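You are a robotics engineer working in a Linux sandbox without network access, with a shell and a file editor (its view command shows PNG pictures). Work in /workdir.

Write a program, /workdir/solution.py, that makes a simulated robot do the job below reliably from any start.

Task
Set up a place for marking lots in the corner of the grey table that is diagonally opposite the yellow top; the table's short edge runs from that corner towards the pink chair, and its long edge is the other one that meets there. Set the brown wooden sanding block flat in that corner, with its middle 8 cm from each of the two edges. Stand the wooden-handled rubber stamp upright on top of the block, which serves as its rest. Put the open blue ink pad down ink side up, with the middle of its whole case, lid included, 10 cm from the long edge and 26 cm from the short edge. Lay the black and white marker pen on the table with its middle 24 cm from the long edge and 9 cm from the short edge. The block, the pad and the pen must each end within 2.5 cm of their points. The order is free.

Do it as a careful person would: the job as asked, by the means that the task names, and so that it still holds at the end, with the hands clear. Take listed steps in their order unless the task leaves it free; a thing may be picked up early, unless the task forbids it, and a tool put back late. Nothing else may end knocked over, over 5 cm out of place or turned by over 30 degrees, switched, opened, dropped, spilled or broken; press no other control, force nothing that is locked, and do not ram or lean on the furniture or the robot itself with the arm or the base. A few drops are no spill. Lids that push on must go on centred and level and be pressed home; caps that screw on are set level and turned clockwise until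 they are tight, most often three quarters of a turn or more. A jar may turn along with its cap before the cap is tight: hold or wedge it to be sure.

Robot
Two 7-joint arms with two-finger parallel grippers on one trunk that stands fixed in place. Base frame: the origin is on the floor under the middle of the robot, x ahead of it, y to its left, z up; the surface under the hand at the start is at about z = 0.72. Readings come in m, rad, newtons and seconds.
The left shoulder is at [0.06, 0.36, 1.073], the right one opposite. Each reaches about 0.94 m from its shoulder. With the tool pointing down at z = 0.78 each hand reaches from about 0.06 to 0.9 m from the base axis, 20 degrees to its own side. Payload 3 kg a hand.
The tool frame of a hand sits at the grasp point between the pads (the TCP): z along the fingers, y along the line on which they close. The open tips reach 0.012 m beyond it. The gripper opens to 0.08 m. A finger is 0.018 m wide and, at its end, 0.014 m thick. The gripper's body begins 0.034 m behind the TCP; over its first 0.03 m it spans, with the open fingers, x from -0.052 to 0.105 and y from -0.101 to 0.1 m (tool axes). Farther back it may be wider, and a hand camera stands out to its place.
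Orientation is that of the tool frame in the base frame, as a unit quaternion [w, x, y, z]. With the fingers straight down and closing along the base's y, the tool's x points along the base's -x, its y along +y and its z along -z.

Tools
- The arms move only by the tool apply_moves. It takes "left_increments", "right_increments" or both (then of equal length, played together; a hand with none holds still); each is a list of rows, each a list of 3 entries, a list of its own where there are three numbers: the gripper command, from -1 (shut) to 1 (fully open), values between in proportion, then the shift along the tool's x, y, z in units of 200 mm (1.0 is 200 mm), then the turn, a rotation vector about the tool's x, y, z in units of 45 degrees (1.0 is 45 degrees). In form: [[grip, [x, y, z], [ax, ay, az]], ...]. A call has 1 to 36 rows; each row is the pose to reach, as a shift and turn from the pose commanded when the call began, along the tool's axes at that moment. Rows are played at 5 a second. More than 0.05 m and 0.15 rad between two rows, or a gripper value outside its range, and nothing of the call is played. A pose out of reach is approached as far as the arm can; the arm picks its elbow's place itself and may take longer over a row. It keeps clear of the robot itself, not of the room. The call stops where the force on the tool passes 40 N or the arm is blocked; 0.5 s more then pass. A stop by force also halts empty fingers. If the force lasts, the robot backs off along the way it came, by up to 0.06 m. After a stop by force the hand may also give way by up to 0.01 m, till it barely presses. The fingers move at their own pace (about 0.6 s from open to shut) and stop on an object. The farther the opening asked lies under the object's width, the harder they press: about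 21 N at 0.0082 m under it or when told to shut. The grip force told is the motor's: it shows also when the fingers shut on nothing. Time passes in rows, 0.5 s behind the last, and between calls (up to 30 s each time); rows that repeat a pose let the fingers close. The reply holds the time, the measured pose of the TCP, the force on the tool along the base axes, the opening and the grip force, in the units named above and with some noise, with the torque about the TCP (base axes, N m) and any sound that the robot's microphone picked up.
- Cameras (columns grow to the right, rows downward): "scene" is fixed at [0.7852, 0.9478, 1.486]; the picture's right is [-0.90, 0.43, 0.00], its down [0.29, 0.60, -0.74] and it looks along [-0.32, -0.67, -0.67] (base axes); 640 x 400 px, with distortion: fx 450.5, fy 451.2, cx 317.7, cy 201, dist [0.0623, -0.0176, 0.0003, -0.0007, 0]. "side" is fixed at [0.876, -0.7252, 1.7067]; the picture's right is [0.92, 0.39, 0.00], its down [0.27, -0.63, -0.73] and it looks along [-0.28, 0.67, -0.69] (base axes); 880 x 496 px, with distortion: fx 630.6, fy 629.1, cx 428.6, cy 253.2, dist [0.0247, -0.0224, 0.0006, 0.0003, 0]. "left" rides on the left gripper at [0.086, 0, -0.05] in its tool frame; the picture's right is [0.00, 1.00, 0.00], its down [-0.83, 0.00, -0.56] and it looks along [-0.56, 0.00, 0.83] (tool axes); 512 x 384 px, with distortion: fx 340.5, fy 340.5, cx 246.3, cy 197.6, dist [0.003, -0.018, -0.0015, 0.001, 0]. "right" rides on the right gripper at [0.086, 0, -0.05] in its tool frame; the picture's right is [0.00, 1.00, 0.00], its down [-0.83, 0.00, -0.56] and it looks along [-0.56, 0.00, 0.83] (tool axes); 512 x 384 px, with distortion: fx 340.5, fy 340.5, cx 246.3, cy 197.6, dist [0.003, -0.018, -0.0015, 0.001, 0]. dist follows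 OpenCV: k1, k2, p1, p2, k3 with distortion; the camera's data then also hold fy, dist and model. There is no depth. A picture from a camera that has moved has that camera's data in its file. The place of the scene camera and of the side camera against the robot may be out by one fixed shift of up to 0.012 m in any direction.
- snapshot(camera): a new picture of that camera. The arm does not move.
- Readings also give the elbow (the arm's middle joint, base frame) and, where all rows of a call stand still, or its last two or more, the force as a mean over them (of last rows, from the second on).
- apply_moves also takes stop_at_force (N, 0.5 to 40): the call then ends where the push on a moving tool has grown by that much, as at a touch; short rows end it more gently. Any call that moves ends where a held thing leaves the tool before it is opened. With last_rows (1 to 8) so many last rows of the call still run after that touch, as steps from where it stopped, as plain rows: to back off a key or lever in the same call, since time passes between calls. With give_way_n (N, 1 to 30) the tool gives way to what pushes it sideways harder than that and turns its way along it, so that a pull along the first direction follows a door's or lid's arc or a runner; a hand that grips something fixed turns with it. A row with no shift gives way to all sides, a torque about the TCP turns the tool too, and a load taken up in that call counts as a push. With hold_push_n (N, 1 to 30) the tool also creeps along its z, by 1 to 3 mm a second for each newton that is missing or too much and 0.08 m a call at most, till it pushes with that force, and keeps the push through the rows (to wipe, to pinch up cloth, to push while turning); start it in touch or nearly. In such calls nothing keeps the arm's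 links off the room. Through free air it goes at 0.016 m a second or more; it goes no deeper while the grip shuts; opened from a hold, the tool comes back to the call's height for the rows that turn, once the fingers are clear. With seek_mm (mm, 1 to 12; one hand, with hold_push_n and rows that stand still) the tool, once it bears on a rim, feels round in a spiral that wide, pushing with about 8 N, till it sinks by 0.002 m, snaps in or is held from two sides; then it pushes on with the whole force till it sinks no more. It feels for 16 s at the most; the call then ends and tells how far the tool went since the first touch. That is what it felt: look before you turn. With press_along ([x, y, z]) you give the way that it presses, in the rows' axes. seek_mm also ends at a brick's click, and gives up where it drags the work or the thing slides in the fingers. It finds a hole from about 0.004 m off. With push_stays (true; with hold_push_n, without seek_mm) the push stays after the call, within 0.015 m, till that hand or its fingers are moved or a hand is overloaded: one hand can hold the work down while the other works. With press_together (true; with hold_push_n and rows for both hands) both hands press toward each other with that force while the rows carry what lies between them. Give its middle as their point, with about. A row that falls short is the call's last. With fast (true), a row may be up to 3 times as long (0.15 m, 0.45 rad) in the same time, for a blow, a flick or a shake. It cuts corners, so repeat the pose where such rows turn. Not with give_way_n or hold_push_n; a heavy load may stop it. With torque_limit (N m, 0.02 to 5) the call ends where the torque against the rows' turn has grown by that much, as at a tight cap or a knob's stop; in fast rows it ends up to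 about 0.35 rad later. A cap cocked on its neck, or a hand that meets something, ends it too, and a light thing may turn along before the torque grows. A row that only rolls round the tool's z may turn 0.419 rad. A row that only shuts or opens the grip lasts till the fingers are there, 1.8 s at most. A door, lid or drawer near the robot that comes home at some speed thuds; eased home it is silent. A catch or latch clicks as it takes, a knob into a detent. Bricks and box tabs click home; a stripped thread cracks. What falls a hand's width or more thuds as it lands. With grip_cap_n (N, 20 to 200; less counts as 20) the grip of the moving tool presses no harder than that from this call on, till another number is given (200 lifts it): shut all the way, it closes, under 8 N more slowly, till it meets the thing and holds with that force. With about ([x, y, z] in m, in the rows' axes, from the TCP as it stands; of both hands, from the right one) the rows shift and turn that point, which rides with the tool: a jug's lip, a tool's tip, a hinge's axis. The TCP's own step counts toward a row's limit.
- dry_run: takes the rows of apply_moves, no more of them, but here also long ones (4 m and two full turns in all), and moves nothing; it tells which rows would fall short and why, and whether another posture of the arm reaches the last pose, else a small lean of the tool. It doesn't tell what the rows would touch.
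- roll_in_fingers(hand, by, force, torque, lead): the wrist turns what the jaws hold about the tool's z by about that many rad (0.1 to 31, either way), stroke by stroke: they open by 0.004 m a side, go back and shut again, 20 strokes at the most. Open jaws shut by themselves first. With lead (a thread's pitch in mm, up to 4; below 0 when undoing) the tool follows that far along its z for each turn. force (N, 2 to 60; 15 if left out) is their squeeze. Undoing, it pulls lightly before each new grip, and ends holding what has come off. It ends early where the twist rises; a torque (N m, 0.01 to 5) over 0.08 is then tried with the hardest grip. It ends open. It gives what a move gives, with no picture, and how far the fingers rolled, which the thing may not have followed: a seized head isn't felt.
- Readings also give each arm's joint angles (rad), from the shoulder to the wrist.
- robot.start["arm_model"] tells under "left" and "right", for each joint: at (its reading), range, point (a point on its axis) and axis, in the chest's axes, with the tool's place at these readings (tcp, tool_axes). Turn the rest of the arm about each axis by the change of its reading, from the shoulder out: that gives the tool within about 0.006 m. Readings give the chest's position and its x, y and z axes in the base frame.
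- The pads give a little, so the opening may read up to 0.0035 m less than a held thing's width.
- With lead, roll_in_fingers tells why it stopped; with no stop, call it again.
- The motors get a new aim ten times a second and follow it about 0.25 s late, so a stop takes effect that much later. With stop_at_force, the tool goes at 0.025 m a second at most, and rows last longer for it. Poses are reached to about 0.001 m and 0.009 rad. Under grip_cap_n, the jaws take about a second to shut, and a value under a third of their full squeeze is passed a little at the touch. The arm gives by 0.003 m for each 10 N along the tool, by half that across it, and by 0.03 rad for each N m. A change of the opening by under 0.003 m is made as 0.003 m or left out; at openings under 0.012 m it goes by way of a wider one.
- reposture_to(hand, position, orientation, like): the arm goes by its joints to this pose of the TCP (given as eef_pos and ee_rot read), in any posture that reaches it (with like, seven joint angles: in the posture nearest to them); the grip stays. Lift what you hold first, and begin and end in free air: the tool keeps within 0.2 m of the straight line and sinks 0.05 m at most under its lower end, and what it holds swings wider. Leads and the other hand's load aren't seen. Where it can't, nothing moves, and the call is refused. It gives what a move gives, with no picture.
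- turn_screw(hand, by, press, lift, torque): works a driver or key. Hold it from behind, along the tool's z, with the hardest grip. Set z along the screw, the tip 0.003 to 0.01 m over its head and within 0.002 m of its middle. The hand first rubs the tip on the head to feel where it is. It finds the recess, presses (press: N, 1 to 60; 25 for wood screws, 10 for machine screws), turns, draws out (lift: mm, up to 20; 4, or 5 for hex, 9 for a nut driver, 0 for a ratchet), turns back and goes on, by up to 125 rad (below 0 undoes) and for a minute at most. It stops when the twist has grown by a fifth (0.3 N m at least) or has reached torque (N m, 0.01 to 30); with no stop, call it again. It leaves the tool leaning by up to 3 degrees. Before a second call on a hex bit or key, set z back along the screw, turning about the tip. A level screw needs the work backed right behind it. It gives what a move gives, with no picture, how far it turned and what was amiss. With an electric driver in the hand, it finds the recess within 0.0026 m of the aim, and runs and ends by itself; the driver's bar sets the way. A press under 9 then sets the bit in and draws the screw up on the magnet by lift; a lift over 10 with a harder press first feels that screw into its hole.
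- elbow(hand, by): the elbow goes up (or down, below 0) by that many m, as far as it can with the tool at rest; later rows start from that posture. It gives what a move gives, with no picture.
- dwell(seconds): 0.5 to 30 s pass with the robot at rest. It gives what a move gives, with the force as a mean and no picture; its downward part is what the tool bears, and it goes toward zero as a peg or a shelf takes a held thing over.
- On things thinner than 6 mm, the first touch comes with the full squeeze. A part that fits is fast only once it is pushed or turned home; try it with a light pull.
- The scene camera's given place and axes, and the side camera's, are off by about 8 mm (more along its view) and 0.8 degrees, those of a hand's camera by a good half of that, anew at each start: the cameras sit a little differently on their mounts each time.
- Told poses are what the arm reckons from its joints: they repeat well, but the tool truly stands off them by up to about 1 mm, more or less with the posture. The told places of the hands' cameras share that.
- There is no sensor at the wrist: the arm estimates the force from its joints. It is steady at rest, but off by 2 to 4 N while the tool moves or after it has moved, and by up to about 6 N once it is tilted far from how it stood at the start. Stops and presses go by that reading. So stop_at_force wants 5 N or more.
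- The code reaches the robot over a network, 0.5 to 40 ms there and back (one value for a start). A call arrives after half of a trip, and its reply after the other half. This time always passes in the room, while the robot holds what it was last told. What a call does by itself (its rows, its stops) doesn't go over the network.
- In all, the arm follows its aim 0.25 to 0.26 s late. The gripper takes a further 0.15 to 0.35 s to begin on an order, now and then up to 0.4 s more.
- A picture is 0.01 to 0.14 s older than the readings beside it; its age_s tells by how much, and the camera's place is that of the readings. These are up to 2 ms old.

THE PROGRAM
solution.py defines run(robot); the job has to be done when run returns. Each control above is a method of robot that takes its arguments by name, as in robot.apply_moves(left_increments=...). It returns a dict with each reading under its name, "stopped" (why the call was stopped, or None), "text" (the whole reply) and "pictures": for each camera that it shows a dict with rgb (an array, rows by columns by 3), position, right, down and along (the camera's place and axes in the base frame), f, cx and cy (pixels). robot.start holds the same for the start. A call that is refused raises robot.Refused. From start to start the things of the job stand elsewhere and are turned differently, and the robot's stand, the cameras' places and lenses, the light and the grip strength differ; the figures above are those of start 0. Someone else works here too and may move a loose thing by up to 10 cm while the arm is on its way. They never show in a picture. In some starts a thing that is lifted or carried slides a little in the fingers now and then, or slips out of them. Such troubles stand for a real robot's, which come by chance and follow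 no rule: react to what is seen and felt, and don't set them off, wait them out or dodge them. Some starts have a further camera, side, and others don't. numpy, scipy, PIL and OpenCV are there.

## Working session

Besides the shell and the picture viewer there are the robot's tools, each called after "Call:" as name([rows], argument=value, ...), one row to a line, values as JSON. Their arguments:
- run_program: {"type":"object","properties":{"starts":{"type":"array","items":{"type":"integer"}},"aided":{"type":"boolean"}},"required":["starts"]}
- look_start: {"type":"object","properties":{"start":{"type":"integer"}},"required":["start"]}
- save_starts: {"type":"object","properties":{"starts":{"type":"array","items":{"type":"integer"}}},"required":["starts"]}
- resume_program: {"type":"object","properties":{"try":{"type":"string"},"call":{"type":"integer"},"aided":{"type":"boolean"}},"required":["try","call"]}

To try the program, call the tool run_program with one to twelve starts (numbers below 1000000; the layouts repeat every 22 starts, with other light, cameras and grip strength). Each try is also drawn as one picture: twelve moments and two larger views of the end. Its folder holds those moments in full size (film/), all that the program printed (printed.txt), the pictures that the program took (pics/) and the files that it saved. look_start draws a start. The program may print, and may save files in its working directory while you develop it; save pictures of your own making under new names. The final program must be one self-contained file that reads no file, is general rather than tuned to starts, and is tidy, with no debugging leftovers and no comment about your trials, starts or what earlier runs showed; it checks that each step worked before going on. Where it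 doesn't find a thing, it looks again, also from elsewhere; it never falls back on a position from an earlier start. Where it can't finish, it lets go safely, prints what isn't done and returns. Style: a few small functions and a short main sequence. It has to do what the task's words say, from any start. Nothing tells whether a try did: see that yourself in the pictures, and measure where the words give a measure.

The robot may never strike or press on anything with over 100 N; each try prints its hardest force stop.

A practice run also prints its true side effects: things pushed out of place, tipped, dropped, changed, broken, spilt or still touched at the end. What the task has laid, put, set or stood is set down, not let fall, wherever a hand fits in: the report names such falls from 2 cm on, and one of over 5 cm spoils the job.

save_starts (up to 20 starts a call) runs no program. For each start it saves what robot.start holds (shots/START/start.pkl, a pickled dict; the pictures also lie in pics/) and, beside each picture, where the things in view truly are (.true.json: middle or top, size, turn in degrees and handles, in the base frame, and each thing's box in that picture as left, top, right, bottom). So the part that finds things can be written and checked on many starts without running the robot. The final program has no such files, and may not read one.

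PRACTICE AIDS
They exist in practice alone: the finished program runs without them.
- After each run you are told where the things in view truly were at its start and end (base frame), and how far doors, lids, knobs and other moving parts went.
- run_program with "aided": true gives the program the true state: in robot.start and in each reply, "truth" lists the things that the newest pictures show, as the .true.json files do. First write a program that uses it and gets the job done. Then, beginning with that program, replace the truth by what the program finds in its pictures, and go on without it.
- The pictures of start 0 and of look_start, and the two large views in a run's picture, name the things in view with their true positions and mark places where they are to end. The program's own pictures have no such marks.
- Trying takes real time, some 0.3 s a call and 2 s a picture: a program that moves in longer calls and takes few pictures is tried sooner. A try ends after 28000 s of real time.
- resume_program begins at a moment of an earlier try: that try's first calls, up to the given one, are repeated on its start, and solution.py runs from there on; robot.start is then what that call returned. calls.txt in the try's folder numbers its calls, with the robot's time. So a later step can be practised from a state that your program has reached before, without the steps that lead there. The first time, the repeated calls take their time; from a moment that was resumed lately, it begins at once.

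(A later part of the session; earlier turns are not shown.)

View /workdir/runs/034_start121/film.png

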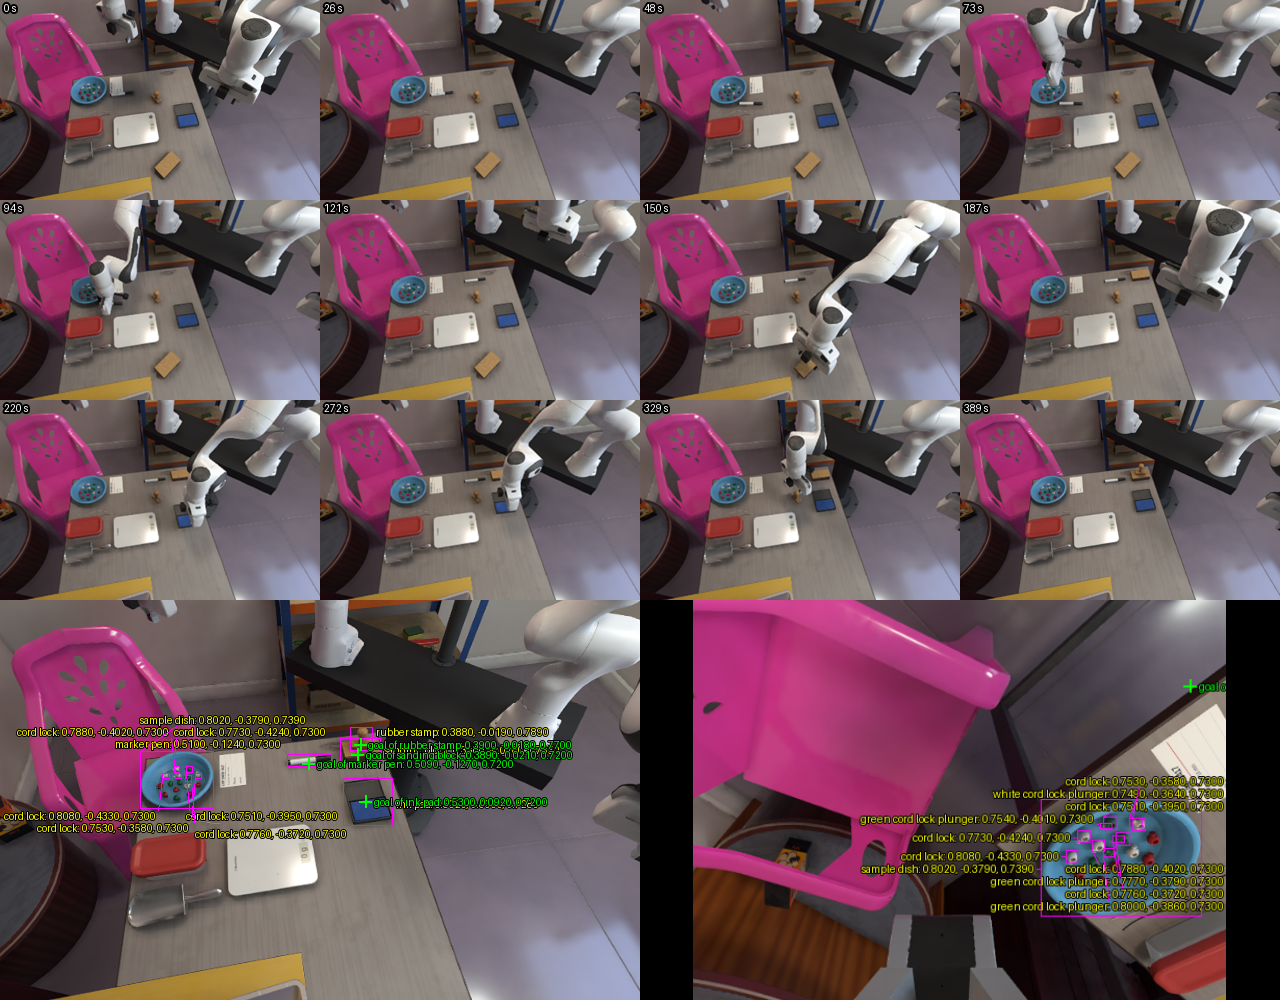

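Call:
run_program(starts=[122,123,124,125,126,127,128,327,130,131,132])

```text
start 122: the program ran to its end; ended at 426 s after 235 calls; force stops 0; side effects: none; picture: runs/035_start122/film.png
truly, at the start (base frame, m): sanding block middle [0.916, 0.363, 0.735], turned 170.0 degrees; work table top [0.932, 0.115, 0.72], turned 135.0 degrees; ink pad middle [0.562, 0.173, 0.728], turned 135.0 degrees; marker pen middle [0.607, -0.184, 0.729], turned 135.0 degrees; rubber stamp middle [0.652, -0.136, 0.759], turned -59.0 degrees; lot card middle [0.636, -0.332, 0.72], turned -135.0 degrees; red cord lock plunger middle [0.736, -0.368, 0.73], slid to -0.0 (shut 0.0, open 0.003); cord lock middle [0.743, -0.365, 0.73], turned -157.0 degrees; cord lock middle [0.718, -0.392, 0.73], turned -119.0 degrees; white cord lock plunger middle [0.714, -0.399, 0.73], slid to -0.0 (shut 0.0, open 0.003); red cord lock plunger middle [0.772, -0.361, 0.73], slid to -0.0 (shut 0.0, open 0.003); cord lock middle [0.78, -0.361, 0.73], turned 176.0 degrees; white cord lock plunger middle [0.758, -0.387, 0.73], slid to -0.0 (shut 0.0, open 0.003); cord lock middle [0.741, -0.407, 0.73], turned -83.0 degrees; cord lock middle [0.766, -0.387, 0.73], turned -176.0 degrees; cord lock middle [0.715, -0.429, 0.73], turned -65.0 degrees
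truly, at the end (base frame, m): sanding block middle [0.354, -0.054, 0.735], turned 136.0 degrees; work table top [0.932, 0.115, 0.72], turned 135.0 degrees; ink pad middle [0.499, 0.058, 0.728], turned 137.0 degrees; marker pen middle [0.473, -0.158, 0.728], turned 135.0 degrees; rubber stamp middle [0.35, -0.056, 0.789], turned -45.0 degrees; cord lock middle [0.737, -0.459, 0.73], turned -36.0 degrees; white cord lock plunger middle [0.743, -0.463, 0.73], slid to -0.0 (shut 0.0, open 0.003); green cord lock plunger middle [0.719, -0.436, 0.73], slid to -0.0 (shut 0.0, open 0.003); cord lock middle [0.715, -0.429, 0.73], turned -65.0 degrees; cord lock middle [0.773, -0.467, 0.73], turned -2.0 degrees; cord lock middle [0.753, -0.436, 0.73], turned -25.0 degrees; white cord lock plunger middle [0.714, -0.399, 0.73], slid to -0.0 (shut 0.0, open 0.003); white cord lock plunger middle [0.759, -0.44, 0.73], slid to -0.0 (shut 0.0, open 0.003); green cord lock plunger middle [0.742, -0.414, 0.73], slid to -0.0 (shut 0.0, open 0.003); cord lock middle [0.718, -0.392, 0.73], turned -119.0 degrees; cord lock middle [0.741, -0.407, 0.73], turned -83.0 degrees
truly, parts that move: red cord lock plunger slides from 0 (shut) to 3 (open) mm: -0 at the start, -0 to -0 on the way, -0 at the end; white cord lock plunger slides from 0 (shut) to 3 (open) mm: -0 at the start, -0 to -0 on the way, -0 at the end; green cord lock plunger slides from 0 (shut) to 3 (open) mm: -0 at the start, -0 to -0 on the way, -0 at the end; kitchen scale tare button slides from 0 (shut) to 2 (open) mm: -0 at the start, -0 to -0 on the way, -0 at the end
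Done: all four things are in their places.

start 123: the program ran to its end; ended at 312 s after 167 calls; force stops 0; side effects: none; picture: runs/035_start123/film.png
truly, at the start (base frame, m): sanding block middle [0.902, 0.291, 0.735], turned 170.0 degrees; work table top [0.896, 0.08, 0.72], turned 135.0 degrees; ink pad middle [0.566, 0.065, 0.728], turned 135.0 degrees; marker pen middle [0.658, -0.161, 0.729], turned 135.0 degrees; rubber stamp middle [0.59, -0.214, 0.759], turned -72.0 degrees; lot card middle [0.601, -0.368, 0.72], turned -135.0 degrees; red cord lock plunger middle [0.701, -0.404, 0.73], slid to -0.0 (shut 0.0, open 0.003); cord lock middle [0.708, -0.401, 0.73], turned -157.0 degrees; cord lock middle [0.682, -0.428, 0.73], turned -119.0 degrees; white cord lock plunger middle [0.679, -0.434, 0.73], slid to -0.0 (shut 0.0, open 0.003); red cord lock plunger middle [0.737, -0.396, 0.73], slid to -0.0 (shut 0.0, open 0.003); white cord lock plunger middle [0.723, -0.423, 0.73], slid to -0.0 (shut 0.0, open 0.003); cord lock middle [0.744, -0.396, 0.73], turned 176.0 degrees; cord lock middle [0.706, -0.442, 0.73], turned -83.0 degrees; cord lock middle [0.73, -0.422, 0.73], turned -176.0 degrees; cord lock middle [0.68, -0.464, 0.73], turned -65.0 degrees
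truly, at the end (base frame, m): sanding block middle [0.325, -0.09, 0.735], turned 135.0 degrees; work table top [0.896, 0.08, 0.72], turned 135.0 degrees; ink pad middle [0.467, 0.024, 0.728], turned 135.0 degrees; marker pen middle [0.445, -0.193, 0.729], turned 135.0 degrees; rubber stamp middle [0.327, -0.09, 0.789], turned -46.0 degrees; cord lock middle [0.702, -0.494, 0.73], turned -36.0 degrees; green cord lock plunger middle [0.683, -0.471, 0.73], slid to -0.0 (shut 0.0, open 0.003); white cord lock plunger middle [0.708, -0.498, 0.73], slid to -0.0 (shut 0.0, open 0.003); cord lock middle [0.68, -0.464, 0.73], turned -65.0 degrees; cord lock middle [0.738, -0.503, 0.73], turned -2.0 degrees; cord lock middle [0.717, -0.472, 0.73], turned -25.0 degrees; white cord lock plunger middle [0.679, -0.434, 0.73], slid to -0.0 (shut 0.0, open 0.003); white cord lock plunger middle [0.724, -0.475, 0.73], slid to -0.0 (shut 0.0, open 0.003); green cord lock plunger middle [0.707, -0.449, 0.73], slid to -0.0 (shut 0.0, open 0.003); cord lock middle [0.682, -0.428, 0.73], turned -119.0 degrees; cord lock middle [0.706, -0.442, 0.73], turned -83.0 degrees
truly, parts that move: red cord lock plunger slides from 0 (shut) to 3 (open) mm: -0 at the start, -0 to -0 on the way, -0 at the end; white cord lock plunger slides from 0 (shut) to 3 (open) mm: -0 at the start, -0 to -0 on the way, -0 at the end; green cord lock plunger slides from 0 (shut) to 3 (open) mm: -0 at the start, -0 to -0 on the way, -0 at the end; kitchen scale tare button slides from 0 (shut) to 2 (open) mm: -0 at the start, -0 to -0 on the way, -0 at the end
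Done: all four things are in their places.

start 124: the program ran to its end; ended at 301 s after 160 calls; force stops 0; side effects: none; picture: runs/035_start124/film.png
truly, at the start (base frame, m): sanding block middle [0.905, 0.366, 0.735], turned 170.0 degrees; work table top [0.967, 0.08, 0.72], turned 135.0 degrees; ink pad middle [0.622, 0.09, 0.728], turned 135.0 degrees; marker pen middle [0.68, -0.186, 0.729], turned 135.0 degrees; rubber stamp middle [0.609, -0.059, 0.759], turned -127.0 degrees; kitchen scale tare button middle [0.735, -0.056, 0.739], slid to -0.0 (shut 0.0, open 0.002); lot card middle [0.672, -0.368, 0.72], turned -135.0 degrees; kitchen scale middle [0.834, -0.078, 0.729], turned -135.0 degrees
truly, at the end (base frame, m): sanding block middle [0.39, -0.091, 0.735], turned 134.0 degrees; work table top [0.967, 0.08, 0.72], turned 135.0 degrees; ink pad middle [0.532, 0.022, 0.728], turned 135.0 degrees; marker pen middle [0.511, -0.196, 0.729], turned 135.0 degrees; rubber stamp middle [0.39, -0.092, 0.789], turned -38.0 degrees; green cord lock plunger middle [0.754, -0.471, 0.73], slid to -0.0 (shut 0.0, open 0.003); cord lock middle [0.751, -0.464, 0.73], turned -65.0 degrees; cord lock middle [0.773, -0.494, 0.73], turned -36.0 degrees; white cord lock plunger middle [0.75, -0.434, 0.73], slid to -0.0 (shut 0.0, open 0.003); cord lock middle [0.753, -0.428, 0.73], turned -119.0 degrees; cord lock middle [0.788, -0.472, 0.73], turned -25.0 degrees; green cord lock plunger middle [0.777, -0.449, 0.73], slid to -0.0 (shut 0.0, open 0.003); cord lock middle [0.809, -0.503, 0.73], turned -2.0 degrees; cord lock middle [0.776, -0.442, 0.73], turned -83.0 degrees; lot card middle [0.672, -0.368, 0.72], turned -135.0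 degrees; green cord lock plunger middle [0.8, -0.456, 0.73], slid to -0.0 (shut 0.0, open 0.003)
truly, parts that move: kitchen scale tare button slides from 0 (shut) to 2 (open) mm: -0 at the start, -0 to -0 on the way, -0 at the end; white cord lock plunger slides from 0 (shut) to 3 (open) mm: -0 at the start, -0 to -0 on the way, -0 at the end; red cord lock plunger slides from 0 (shut) to 3 (open) mm: -0 at the start, -0 to -0 on the way, -0 at the end; green cord lock plunger slides from 0 (shut) to 3 (open) mm: -0 at the start, -0 to -0 on the way, -0 at the end
Done: all four things are in their places.

start 125: the program ran to its end; ended at 340 s after 192 calls; force stops 0; side effects: none; picture: runs/035_start125/film.png
truly, at the start (base frame, m): sanding block middle [0.831, 0.349, 0.735], turned 170.0 degrees; work table top [1.002, 0.115, 0.72], turned 135.0 degrees; ink pad middle [0.79, 0.188, 0.728], turned 135.0 degrees; marker pen middle [0.6, -0.127, 0.729], turned 135.0 degrees; rubber stamp middle [0.686, 0.001, 0.759], turned -68.0 degrees; lot card middle [0.707, -0.332, 0.72], turned -135.0 degrees; kitchen scale tare button middle [0.77, -0.021, 0.739], slid to -0.0 (shut 0.0, open 0.002); red cord lock plunger middle [0.807, -0.368, 0.73], slid to -0.0 (shut 0.0, open 0.003); cord lock middle [0.814, -0.365, 0.73], turned -157.0 degrees; cord lock middle [0.788, -0.392, 0.73], turned -119.0 degrees; white cord lock plunger middle [0.785, -0.399, 0.73], slid to -0.0 (shut 0.0, open 0.003); red cord lock plunger middle [0.843, -0.361, 0.73], slid to -0.0 (shut 0.0, open 0.003); kitchen scale middle [0.87, -0.042, 0.729], turned -135.0 degrees; cord lock middle [0.85, -0.361, 0.73], turned 176.0 degrees; white cord lock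 plunger middle [0.829, -0.387, 0.73], slid to -0.0 (shut 0.0, open 0.003); cord lock middle [0.812, -0.407, 0.73], turned -83.0 degrees
truly, at the end (base frame, m): sanding block middle [0.428, -0.055, 0.735], turned 135.0 degrees; work table top [1.002, 0.115, 0.72], turned 135.0 degrees; ink pad middle [0.568, 0.057, 0.728], turned 135.0 degrees; marker pen middle [0.548, -0.161, 0.73], turned 135.0 degrees; rubber stamp middle [0.429, -0.057, 0.789], turned -46.0 degrees; cord lock middle [0.786, -0.429, 0.73], turned -65.0 degrees; cord lock middle [0.808, -0.459, 0.73], turned -36.0 degrees; white cord lock plunger middle [0.785, -0.399, 0.73], slid to -0.0 (shut 0.0, open 0.003); cord lock middle [0.788, -0.392, 0.73], turned -119.0 degrees; cord lock middle [0.823, -0.436, 0.73], turned -25.0 degrees; cord lock middle [0.844, -0.467, 0.73], turned -2.0 degrees; green cord lock plunger middle [0.813, -0.414, 0.73], slid to -0.0 (shut 0.0, open 0.003); cord lock middle [0.812, -0.407, 0.73], turned -83.0 degrees; lot card middle [0.707, -0.332, 0.72], turned -135.0 degrees; green cord lock plunger middle [0.835, -0.42, 0.73], slid to -0.0 (shut 0.0, open 0.003)
truly, parts that move: kitchen scale tare button slides from 0 (shut) to 2 (open) mm: -0 at the start, -0 to -0 on the way, -0 at the end; red cord lock plunger slides from 0 (shut) to 3 (open) mm: -0 at the start, -0 to -0 on the way, -0 at the end; white cord lock plunger slides from 0 (shut) to 3 (open) mm: -0 at the start, -0 to -0 on the way, -0 at the end; green cord lock plunger slides from 0 (shut) to 3 (open) mm: -0 at the start, -0 to -0 on the way, -0 at the end
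Done: all four things are in their places.

start 126: the program ran to its end; ended at 300 s after 159 calls; force stops 0; side effects: none; picture: runs/035_start126/film.png
truly, at the start (base frame, m): sanding block middle [0.923, 0.397, 0.735], turned 170.0 degrees; work table top [0.932, 0.115, 0.72], turned 135.0 degrees; ink pad middle [0.575, 0.189, 0.728], turned 135.0 degrees; marker pen middle [0.445, -0.031, 0.729], turned 135.0 degrees; rubber stamp middle [0.712, -0.224, 0.759], turned 137.0 degrees; kitchen scale tare button middle [0.699, -0.021, 0.739], slid to -0.0 (shut 0.0, open 0.002); kitchen scale middle [0.799, -0.042, 0.729], turned -135.0 degrees; lot card middle [0.636, -0.332, 0.72], turned -135.0 degrees; red cord lock plunger middle [0.736, -0.368, 0.73], slid to -0.0 (shut 0.0, open 0.003); cord lock middle [0.743, -0.365, 0.73], turned -157.0 degrees; red cord lock plunger middle [0.772, -0.361, 0.73], slid to -0.0 (shut 0.0, open 0.003); cord lock middle [0.78, -0.361, 0.73], turned 176.0 degrees; cord lock middle [0.718, -0.392, 0.73], turned -119.0 degrees; white cord lock plunger middle [0.714, -0.399, 0.73], slid to -0.0 (shut 0.0, open 0.003); white cord lock plunger middle [0.758, -0.387, 0.73], slid to -0.0 (shut 0.0, open 0.003); cord lock middle [0.766, -0.387, 0.73], turned -176.0 degrees
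truly, at the end (base frame, m): sanding block middle [0.353, -0.055, 0.735], turned -134.0 degrees; work table top [0.932, 0.115, 0.72], turned 135.0 degrees; ink pad middle [0.495, 0.059, 0.728], turned 135.0 degrees; marker pen middle [0.475, -0.16, 0.729], turned 135.0 degrees; rubber stamp middle [0.354, -0.052, 0.789], turned -135.0 degrees; cord lock middle [0.737, -0.459, 0.73], turned -36.0 degrees; green cord lock plunger middle [0.719, -0.436, 0.73], slid to -0.0 (shut 0.0, open 0.003); cord lock middle [0.715, -0.429, 0.73], turned -65.0 degrees; cord lock middle [0.773, -0.467, 0.73], turned -2.0 degrees; cord lock middle [0.753, -0.436, 0.73], turned -25.0 degrees; white cord lock plunger middle [0.714, -0.399, 0.73], slid to -0.0 (shut 0.0, open 0.003); green cord lock plunger middle [0.742, -0.414, 0.73], slid to -0.0 (shut 0.0, open 0.003); cord lock middle [0.718, -0.392, 0.73], turned -119.0 degrees; cord lock middle [0.741, -0.407, 0.73], turned -83.0 degrees; green cord lock plunger middle [0.765, -0.42, 0.73], slid to -0.0 (shut 0.0, open 0.003); sample dish middle [0.767, -0.414, 0.739], turned 135.0 degrees
truly, parts that move: kitchen scale tare button slides from 0 (shut) to 2 (open) mm: -0 at the start, -0 to -0 on the way, -0 at the end; red cord lock plunger slides from 0 (shut) to 3 (open) mm: -0 at the start, -0 to -0 on the way, -0 at the end; white cord lock plunger slides from 0 (shut) to 3 (open) mm: -0 at the start, -0 to -0 on the way, -0 at the end; green cord lock plunger slides from 0 (shut) to 3 (open) mm: -0 at the start, -0 to -0 on the way, -0 at the end
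Done: all four things are in their places.

start 127: the program ran to its end; ended at 487 s after 268 calls; force stops 0; side effects: none; picture: runs/035_start127/film.png
truly, at the start (base frame, m): sanding block middle [0.87, 0.371, 0.735], turned 170.0 degrees; work table top [1.002, 0.115, 0.72], turned 135.0 degrees; ink pad middle [0.678, 0.153, 0.728], turned 135.0 degrees; marker pen middle [0.724, -0.171, 0.729], turned 135.0 degrees; rubber stamp middle [0.626, -0.244, 0.759], turned -121.0 degrees; lot card middle [0.707, -0.332, 0.72], turned -135.0 degrees; cord lock middle [0.788, -0.392, 0.73], turned -119.0 degrees; red cord lock plunger middle [0.807, -0.368, 0.73], slid to -0.0 (shut 0.0, open 0.003); white cord lock plunger middle [0.785, -0.399, 0.73], slid to -0.0 (shut 0.0, open 0.003); cord lock middle [0.814, -0.365, 0.73], turned -157.0 degrees; kitchen scale tare button middle [0.77, -0.021, 0.739], slid to -0.0 (shut 0.0, open 0.002); cord lock middle [0.786, -0.429, 0.73], turned -65.0 degrees; cord lock middle [0.812, -0.407, 0.73], turned -83.0 degrees; red cord lock plunger middle [0.843, -0.361, 0.73], slid to -0.0 (shut 0.0, open 0.003); white cord lock plunger middle [0.829, -0.387, 0.73], slid to -0.0 (shut 0.0, open 0.003); green cord lock plunger middle [0.813, -0.414, 0.73], slid to -0.0 (shut 0.0, open 0.003)
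truly, at the end (base frame, m): sanding block middle [0.427, -0.057, 0.735], turned 135.0 degrees; work table top [1.002, 0.115, 0.72], turned 135.0 degrees; ink pad middle [0.567, 0.058, 0.728], turned 135.0 degrees; marker pen middle [0.548, -0.16, 0.729], turned 135.0 degrees; rubber stamp middle [0.427, -0.056, 0.789], turned -45.0 degrees; cord lock middle [0.786, -0.429, 0.73], turned -65.0 degrees; cord lock middle [0.808, -0.459, 0.73], turned -36.0 degrees; white cord lock plunger middle [0.785, -0.399, 0.73], slid to -0.0 (shut 0.0, open 0.003); cord lock middle [0.788, -0.392, 0.73], turned -119.0 degrees; cord lock middle [0.823, -0.436, 0.73], turned -25.0 degrees; cord lock middle [0.844, -0.467, 0.73], turned -2.0 degrees; green cord lock plunger middle [0.813, -0.414, 0.73], slid to -0.0 (shut 0.0, open 0.003); cord lock middle [0.812, -0.407, 0.73], turned -83.0 degrees; lot card middle [0.707, -0.332, 0.72], turned -135.0 degrees; green cord lock plunger middle [0.835, -0.42, 0.73], slid to -0.0 (shut 0.0, open 0.003); sample dish middle [0.838, -0.414, 0.739], turned 135.0 degrees
truly, parts that move: red cord lock plunger slides from 0 (shut) to 3 (open) mm: -0 at the start, -0 to -0 on the way, -0 at the end; white cord lock plunger slides from 0 (shut) to 3 (open) mm: -0 at the start, -0 to -0 on the way, -0 at the end; kitchen scale tare button slides from 0 (shut) to 2 (open) mm: -0 at the start, -0 to -0 on the way, -0 at the end; green cord lock plunger slides from 0 (shut) to 3 (open) mm: -0 at the start, -0 to -0 on the way, -0 at the end
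Done: all four things are in their places.

start 128: the program ran to its end; ended at 355 s after 186 calls; force stops 0; side effects: none; picture: runs/035_start128/film.png
truly, at the start (base frame, m): sanding block middle [0.863, 0.258, 0.735], turned 170.0 degrees; work table top [0.932, 0.115, 0.72], turned 135.0 degrees; ink pad middle [0.594, 0.228, 0.728], turned 135.0 degrees; marker pen middle [0.757, -0.164, 0.729], turned 135.0 degrees; rubber stamp middle [0.597, -0.069, 0.759], turned -104.0 degrees; lot card middle [0.636, -0.332, 0.72], turned -135.0 degrees; kitchen scale tare button middle [0.699, -0.021, 0.739], slid to -0.0 (shut 0.0, open 0.002); cord lock middle [0.718, -0.392, 0.73], turned -119.0 degrees; red cord lock plunger middle [0.736, -0.368, 0.73], slid to -0.0 (shut 0.0, open 0.003); cord lock middle [0.743, -0.365, 0.73], turned -157.0 degrees
truly, at the end (base frame, m): sanding block middle [0.356, -0.055, 0.735], turned -135.0 degrees; work table top [0.932, 0.115, 0.72], turned 135.0 degrees; ink pad middle [0.497, 0.058, 0.728], turned 136.0 degrees; marker pen middle [0.476, -0.16, 0.729], turned 135.0 degrees; rubber stamp middle [0.358, -0.058, 0.789], turned -135.0 degrees; cord lock middle [0.737, -0.459, 0.73], turned -36.0 degrees; white cord lock plunger middle [0.743, -0.463, 0.73], slid to -0.0 (shut 0.0, open 0.003); green cord lock plunger middle [0.719, -0.436, 0.73], slid to -0.0 (shut 0.0, open 0.003); cord lock middle [0.715, -0.429, 0.73], turned -65.0 degrees; cord lock middle [0.773, -0.467, 0.73], turned -2.0 degrees; cord lock middle [0.753, -0.436, 0.73], turned -25.0 degrees; white cord lock plunger middle [0.714, -0.399, 0.73], slid to -0.0 (shut 0.0, open 0.003); green cord lock plunger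 middle [0.742, -0.414, 0.73], slid to -0.0 (shut 0.0, open 0.003); cord lock middle [0.718, -0.392, 0.73], turned -119.0 degrees; cord lock middle [0.741, -0.407, 0.73], turned -83.0 degrees; green cord lock plunger middle [0.765, -0.42, 0.73], slid to -0.0 (shut 0.0, open 0.003)
truly, parts that move: kitchen scale tare button slides from 0 (shut) to 2 (open) mm: -0 at the start, -0 to -0 on the way, -0 at the end; red cord lock plunger slides from 0 (shut) to 3 (open) mm: -0 at the start, -0 to -0 on the way, -0 at the end; white cord lock plunger slides from 0 (shut) to 3 (open) mm: -0 at the start, -0 to -0 on the way, -0 at the end; green cord lock plunger slides from 0 (shut) to 3 (open) mm: -0 at the start, -0 to -0 on the way, -0 at the end
Done: all four things are in their places.

start 327: the program ran to its end; ended at 410 s after 223 calls; force stops 0; side effects: none; picture: runs/035_start327/film.png
truly, at the start (base frame, m): sanding block middle [0.367, 0.425, 0.735], turned -145.0 degrees; work table top [0.578, 0.24, 0.72], turned 180.0 degrees; ink pad middle [0.26, -0.031, 0.728], turned 180.0 degrees; marker pen middle [0.535, -0.189, 0.729], turned 180.0 degrees; rubber stamp middle [0.619, -0.299, 0.759], turned 86.0 degrees; lot card middle [0.685, -0.285, 0.72], turned -90.0 degrees; kitchen scale middle [0.595, 0.035, 0.729], turned -90.0 degrees; kitchen scale tare button middle [0.509, -0.02, 0.739], slid to -0.0 (shut 0.0, open 0.002); red cord lock plunger middle [0.781, -0.24, 0.73], slid to -0.0 (shut 0.0, open 0.003); cord lock middle [0.784, -0.233, 0.73], turned -112.0 degrees; cord lock middle [0.785, -0.27, 0.73], turned -74.0 degrees; white cord lock plunger middle [0.787, -0.277, 0.73], slid to -0.0 (shut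 0.0, open 0.003); red cord lock plunger middle [0.801, -0.209, 0.73], slid to -0.0 (shut 0.0, open 0.003); white cord lock plunger middle [0.81, -0.238, 0.73], slid to -0.0 (shut 0.0, open 0.003); cord lock middle [0.807, -0.204, 0.73], turned -139.0 degrees; cord lock middle [0.812, -0.264, 0.73], turned -38.0 degrees
truly, at the end (base frame, m): sanding block middle [0.297, -0.288, 0.735], turned 180.0 degrees; work table top [0.578, 0.24, 0.72], turned 180.0 degrees; ink pad middle [0.317, -0.108, 0.728], turned -179.0 degrees; marker pen middle [0.453, -0.277, 0.729], turned 180.0 degrees; rubber stamp middle [0.301, -0.291, 0.789], turned 2.0 degrees; storage box middle [0.693, 0.495, 0.788], turned -174.0 degrees
truly, parts that move: kitchen scale tare button slides from 0 (shut) to 2 (open) mm: -0 at the start, -0 to -0 on the way, -0 at the end; red cord lock plunger slides from 0 (shut) to 3 (open) mm: -0 at the start, -0 to -0 on the way, -0 at the end; white cord lock plunger slides from 0 (shut) to 3 (open) mm: -0 at the start, -0 to -0 on the way, -0 at the end; green cord lock plunger slides from 0 (shut) to 3 (open) mm: -0 at the start, -0 to -0 on the way, -0 at the end
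Done: all four things are in their places.

start 130: the program ran to its end; ended at 397 s after 217 calls; force stops 0; side effects: none; picture: runs/035_start130/film.png
truly, at the start (base frame, m): sanding block middle [0.926, 0.344, 0.735], turned 170.0 degrees; work table top [0.932, 0.115, 0.72], turned 135.0 degrees; ink pad middle [0.824, 0.182, 0.728], turned 135.0 degrees; marker pen middle [0.629, 0.107, 0.729], turned 135.0 degrees; rubber stamp middle [0.632, -0.216, 0.759], turned 73.0 degrees; lot card middle [0.636, -0.332, 0.72], turned -135.0 degrees; kitchen scale tare button middle [0.699, -0.021, 0.739], slid to -0.0 (shut 0.0, open 0.002); red cord lock plunger middle [0.736, -0.368, 0.73], slid to -0.0 (shut 0.0, open 0.003); cord lock middle [0.743, -0.365, 0.73], turned -157.0 degrees; cord lock middle [0.718, -0.392, 0.73], turned -119.0 degrees; white cord lock plunger middle [0.714, -0.399, 0.73], slid to -0.0 (shut 0.0, open 0.003); red cord lock plunger middle [0.772, -0.361, 0.73], slid to -0.0 (shut 0.0, open 0.003); white cord lock plunger middle [0.758, -0.387, 0.73], slid to -0.0 (shut 0.0, open 0.003); cord lock middle [0.78, -0.361, 0.73], turned 176.0 degrees; cord lock middle [0.741, -0.407, 0.73], turned -83.0 degrees; cord lock middle [0.715, -0.429, 0.73], turned -65.0 degrees
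truly, at the end (base frame, m): sanding block middle [0.354, -0.054, 0.735], turned -135.0 degrees; work table top [0.932, 0.115, 0.72], turned 135.0 degrees; ink pad middle [0.496, 0.059, 0.728], turned 135.0 degrees; marker pen middle [0.473, -0.161, 0.73], turned 135.0 degrees; rubber stamp middle [0.356, -0.055, 0.789], turned 46.0 degrees; cord lock middle [0.737, -0.459, 0.73], turned -36.0 degrees; white cord lock plunger middle [0.743, -0.463, 0.73], slid to -0.0 (shut 0.0, open 0.003); green cord lock plunger middle [0.719, -0.436, 0.73], slid to -0.0 (shut 0.0, open 0.003); cord lock middle [0.715, -0.429, 0.73], turned -65.0 degrees; cord lock middle [0.773, -0.467, 0.73], turned -2.0 degrees; cord lock middle [0.753, -0.436, 0.73], turned -25.0 degrees; white cord lock plunger middle [0.714, -0.399, 0.73], slid to -0.0 (shut 0.0, open 0.003); green cord lock plunger middle [0.742, -0.414, 0.73], slid to -0.0 (shut 0.0, open 0.003); cord lock middle [0.718, -0.392, 0.73], turned -119.0 degrees; cord lock middle [0.741, -0.407, 0.73], turned -83.0 degrees; green cord lock plunger middle [0.765, -0.42, 0.73], slid to -0.0 (shut 0.0, open 0.003)
truly, parts that move: kitchen scale tare button slides from 0 (shut) to 2 (open) mm: -0 at the start, -0 to -0 on the way, -0 at the end; red cord lock plunger slides from 0 (shut) to 3 (open) mm: -0 at the start, -0 to -0 on the way, -0 at the end; white cord lock plunger slides from 0 (shut) to 3 (open) mm: -0 at the start, -0 to -0 on the way, -0 at the end; green cord lock plunger slides from 0 (shut) to 3 (open) mm: -0 at the start, -0 to -0 on the way, -0 at the end
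Done: all four things are in their places.

start 131: the program ran to its end; ended at 400 s after 220 calls; force stops 0; side effects: none; picture: runs/035_start131/film.png
truly, at the start (base frame, m): sanding block middle [0.851, 0.332, 0.735], turned 170.0 degrees; work table top [0.967, 0.15, 0.72], turned 135.0 degrees; ink pad middle [0.704, 0.201, 0.728], turned 135.0 degrees; marker pen middle [0.476, -0.153, 0.729], turned 135.0 degrees; rubber stamp middle [0.654, -0.026, 0.759], turned -26.0 degrees; kitchen scale tare button middle [0.735, 0.015, 0.739], slid to -0.0 (shut 0.0, open 0.002); lot card middle [0.672, -0.297, 0.72], turned -135.0 degrees; kitchen scale middle [0.834, -0.007, 0.729], turned -135.0 degrees; red cord lock plunger middle [0.772, -0.333, 0.73], slid to -0.0 (shut 0.0, open 0.003); cord lock middle [0.778, -0.33, 0.73], turned -157.0 degrees; cord lock middle [0.753, -0.357, 0.73], turned -119.0 degrees; white cord lock plunger middle [0.75, -0.363, 0.73], slid to -0.0 (shut 0.0, open 0.003); red cord lock plunger middle [0.808, -0.325, 0.73], slid to -0.0 (shut 0.0, open 0.003); cord lock middle [0.815, -0.326, 0.73], turned 176.0 degrees; white cord lock plunger middle [0.794, -0.352, 0.73], slid to -0.0 (shut 0.0, open 0.003); cord lock middle [0.776, -0.371, 0.73], turned -83.0 degrees
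truly, at the end (base frame, m): sanding block middle [0.387, -0.019, 0.735], turned 135.0 degrees; work table top [0.967, 0.15, 0.72], turned 135.0 degrees; ink pad middle [0.53, 0.094, 0.728], turned 135.0 degrees; marker pen middle [0.508, -0.123, 0.729], turned 135.0 degrees; rubber stamp middle [0.386, -0.021, 0.789], turned -42.0 degrees; cord lock middle [0.773, -0.423, 0.73], turned -36.0 degrees; green cord lock plunger middle [0.754, -0.4, 0.73], slid to -0.0 (shut 0.0, open 0.003); cord lock middle [0.751, -0.394, 0.73], turned -65.0 degrees; cord lock middle [0.809, -0.432, 0.73], turned -2.0 degrees; cord lock middle [0.788, -0.401, 0.73], turned -25.0 degrees; white cord lock plunger middle [0.75, -0.363, 0.73], slid to -0.0 (shut 0.0, open 0.003); green cord lock plunger middle [0.777, -0.379, 0.73], slid to -0.0 (shut 0.0, open 0.003); cord lock middle [0.753, -0.357, 0.73], turned -119.0 degrees; cord lock middle [0.776, -0.371, 0.73], turned -83.0 degrees; green cord lock plunger middle [0.8, -0.385, 0.73], slid to -0.0 (shut 0.0, open 0.003); sample dish middle [0.803, -0.378, 0.739], turned 135.0 degrees
truly, parts that move: kitchen scale tare button slides from 0 (shut) to 2 (open) mm: -0 at the start, -0 to -0 on the way, -0 at the end; red cord lock plunger slides from 0 (shut) to 3 (open) mm: -0 at the start, -0 to -0 on the way, -0 at the end; white cord lock plunger slides from 0 (shut) to 3 (open) mm: -0 at the start, -0 to -0 on the way, -0 at the end; green cord lock plunger slides from 0 (shut) to 3 (open) mm: -0 at the start, -0 to -0 on the way, -0 at the end
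Done: all four things are in their places.

start 132: the program ran to its end; ended at 286 s after 159 calls; force stops 0; side effects: none; picture: runs/035_start132/film.png
truly, at the start (base frame, m): sanding block middle [0.837, 0.437, 0.735], turned 170.0 degrees; work table top [0.967, 0.15, 0.72], turned 135.0 degrees; ink pad middle [0.684, 0.098, 0.728], turned 135.0 degrees; marker pen middle [0.503, -0.238, 0.729], turned 135.0 degrees; rubber stamp middle [0.66, -0.146, 0.759], turned -138.0 degrees; kitchen scale tare button middle [0.735, 0.015, 0.739], slid to -0.0 (shut 0.0, open 0.002); lot card middle [0.672, -0.297, 0.72], turned -135.0 degrees; kitchen scale middle [0.834, -0.007, 0.729], turned -135.0 degrees; red cord lock plunger middle [0.772, -0.333, 0.73], slid to -0.0 (shut 0.0, open 0.003); cord lock middle [0.778, -0.33, 0.73], turned -157.0 degrees; cord lock middle [0.753, -0.357, 0.73], turned -119.0 degrees; red cord lock plunger middle [0.808, -0.325, 0.73], slid to -0.0 (shut 0.0, open 0.003); white cord lock plunger middle [0.75, -0.363, 0.73], slid to -0.0 (shut 0.0, open 0.003); cord lock middle [0.815, -0.326, 0.73], turned 176.0 degrees; white cord lock plunger middle [0.794, -0.352, 0.73], slid to -0.0 (shut 0.0, open 0.003); cord lock middle [0.801, -0.351, 0.73], turned -176.0 degrees
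truly, at the end (base frame, m): sanding block middle [0.392, -0.019, 0.735], turned 135.0 degrees; work table top [0.967, 0.15, 0.72], turned 135.0 degrees; ink pad middle [0.536, 0.094, 0.728], turned 136.0 degrees; marker pen middle [0.513, -0.124, 0.729], turned 134.0 degrees; rubber stamp middle [0.392, -0.02, 0.789], turned -45.0 degrees; cord lock middle [0.773, -0.423, 0.73], turned -36.0 degrees; green cord lock plunger middle [0.754, -0.4, 0.73], slid to -0.0 (shut 0.0, open 0.003); cord lock middle [0.751, -0.394, 0.73], turned -65.0 degrees; cord lock middle [0.809, -0.432, 0.73], turned -2.0 degrees; cord lock middle [0.788, -0.401, 0.73], turned -25.0 degrees; white cord lock plunger middle [0.75, -0.363, 0.73], slid to -0.0 (shut 0.0, open 0.003); green cord lock plunger middle [0.777, -0.379, 0.73], slid to -0.0 (shut 0.0, open 0.003); cord lock middle [0.753, -0.357, 0.73], turned -119.0 degrees; cord lock middle [0.776, -0.371, 0.73], turned -83.0 degrees; green cord lock plunger middle [0.8, -0.385, 0.73], slid to -0.0 (shut 0.0, open 0.003); sample dish middle [0.803, -0.378, 0.739], turned 135.0 degrees
truly, parts that move: kitchen scale tare button slides from 0 (shut) to 2 (open) mm: -0 at the start, -0 to -0 on the way, -0 at the end; red cord lock plunger slides from 0 (shut) to 3 (open) mm: -0 at the start, -0 to -0 on the way, -0 at the end; white cord lock plunger slides from 0 (shut) to 3 (open) mm: -0 at the start, -0 to -0 on the way, -0 at the end; green cord lock plunger slides from 0 (shut) to 3 (open) mm: -0 at the start, -0 to -0 on the way, -0 at the end
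Done: all four things are in their places.
```

```bash
cd /workdir && cmp solution.py dev/main.py && echo same && ls && ls -d */ && find . -name calls.txt | sort | tail -30
```

```text
same
dev
pics
runs
shots
solution.py
start0
tmp
dev/
pics/
runs/
shots/
start0/
tmp/
./runs/033_start129/calls.txt
./runs/033_start195/calls.txt
./runs/033_start217/calls.txt
./runs/033_start239/calls.txt
./runs/033_start261/calls.txt
./runs/033_start283/calls.txt
./runs/033_start305/calls.txt
./runs/033_start85/calls.txt
./runs/034_start111/calls.txt
./runs/034_start112/calls.txt
./runs/034_start113/calls.txt
./runs/034_start114/calls.txt
./runs/034_start115/calls.txt
./runs/034_start116/calls.txt
./runs/034_start117/calls.txt
./runs/034_start118/calls.txt
./runs/034_start119/calls.txt
./runs/034_start120/calls.txt
./runs/034_start121/calls.txt
./runs/035_start122/calls.txt
./runs/035_start123/calls.txt
./runs/035_start124/calls.txt
./runs/035_start125/calls.txt
./runs/035_start126/calls.txt
./runs/035_start127/calls.txt
./runs/035_start128/calls.txt
./runs/035_start130/calls.txt
./runs/035_start131/calls.txt
./runs/035_start132/calls.txt
./runs/035_start327/calls.txt
```

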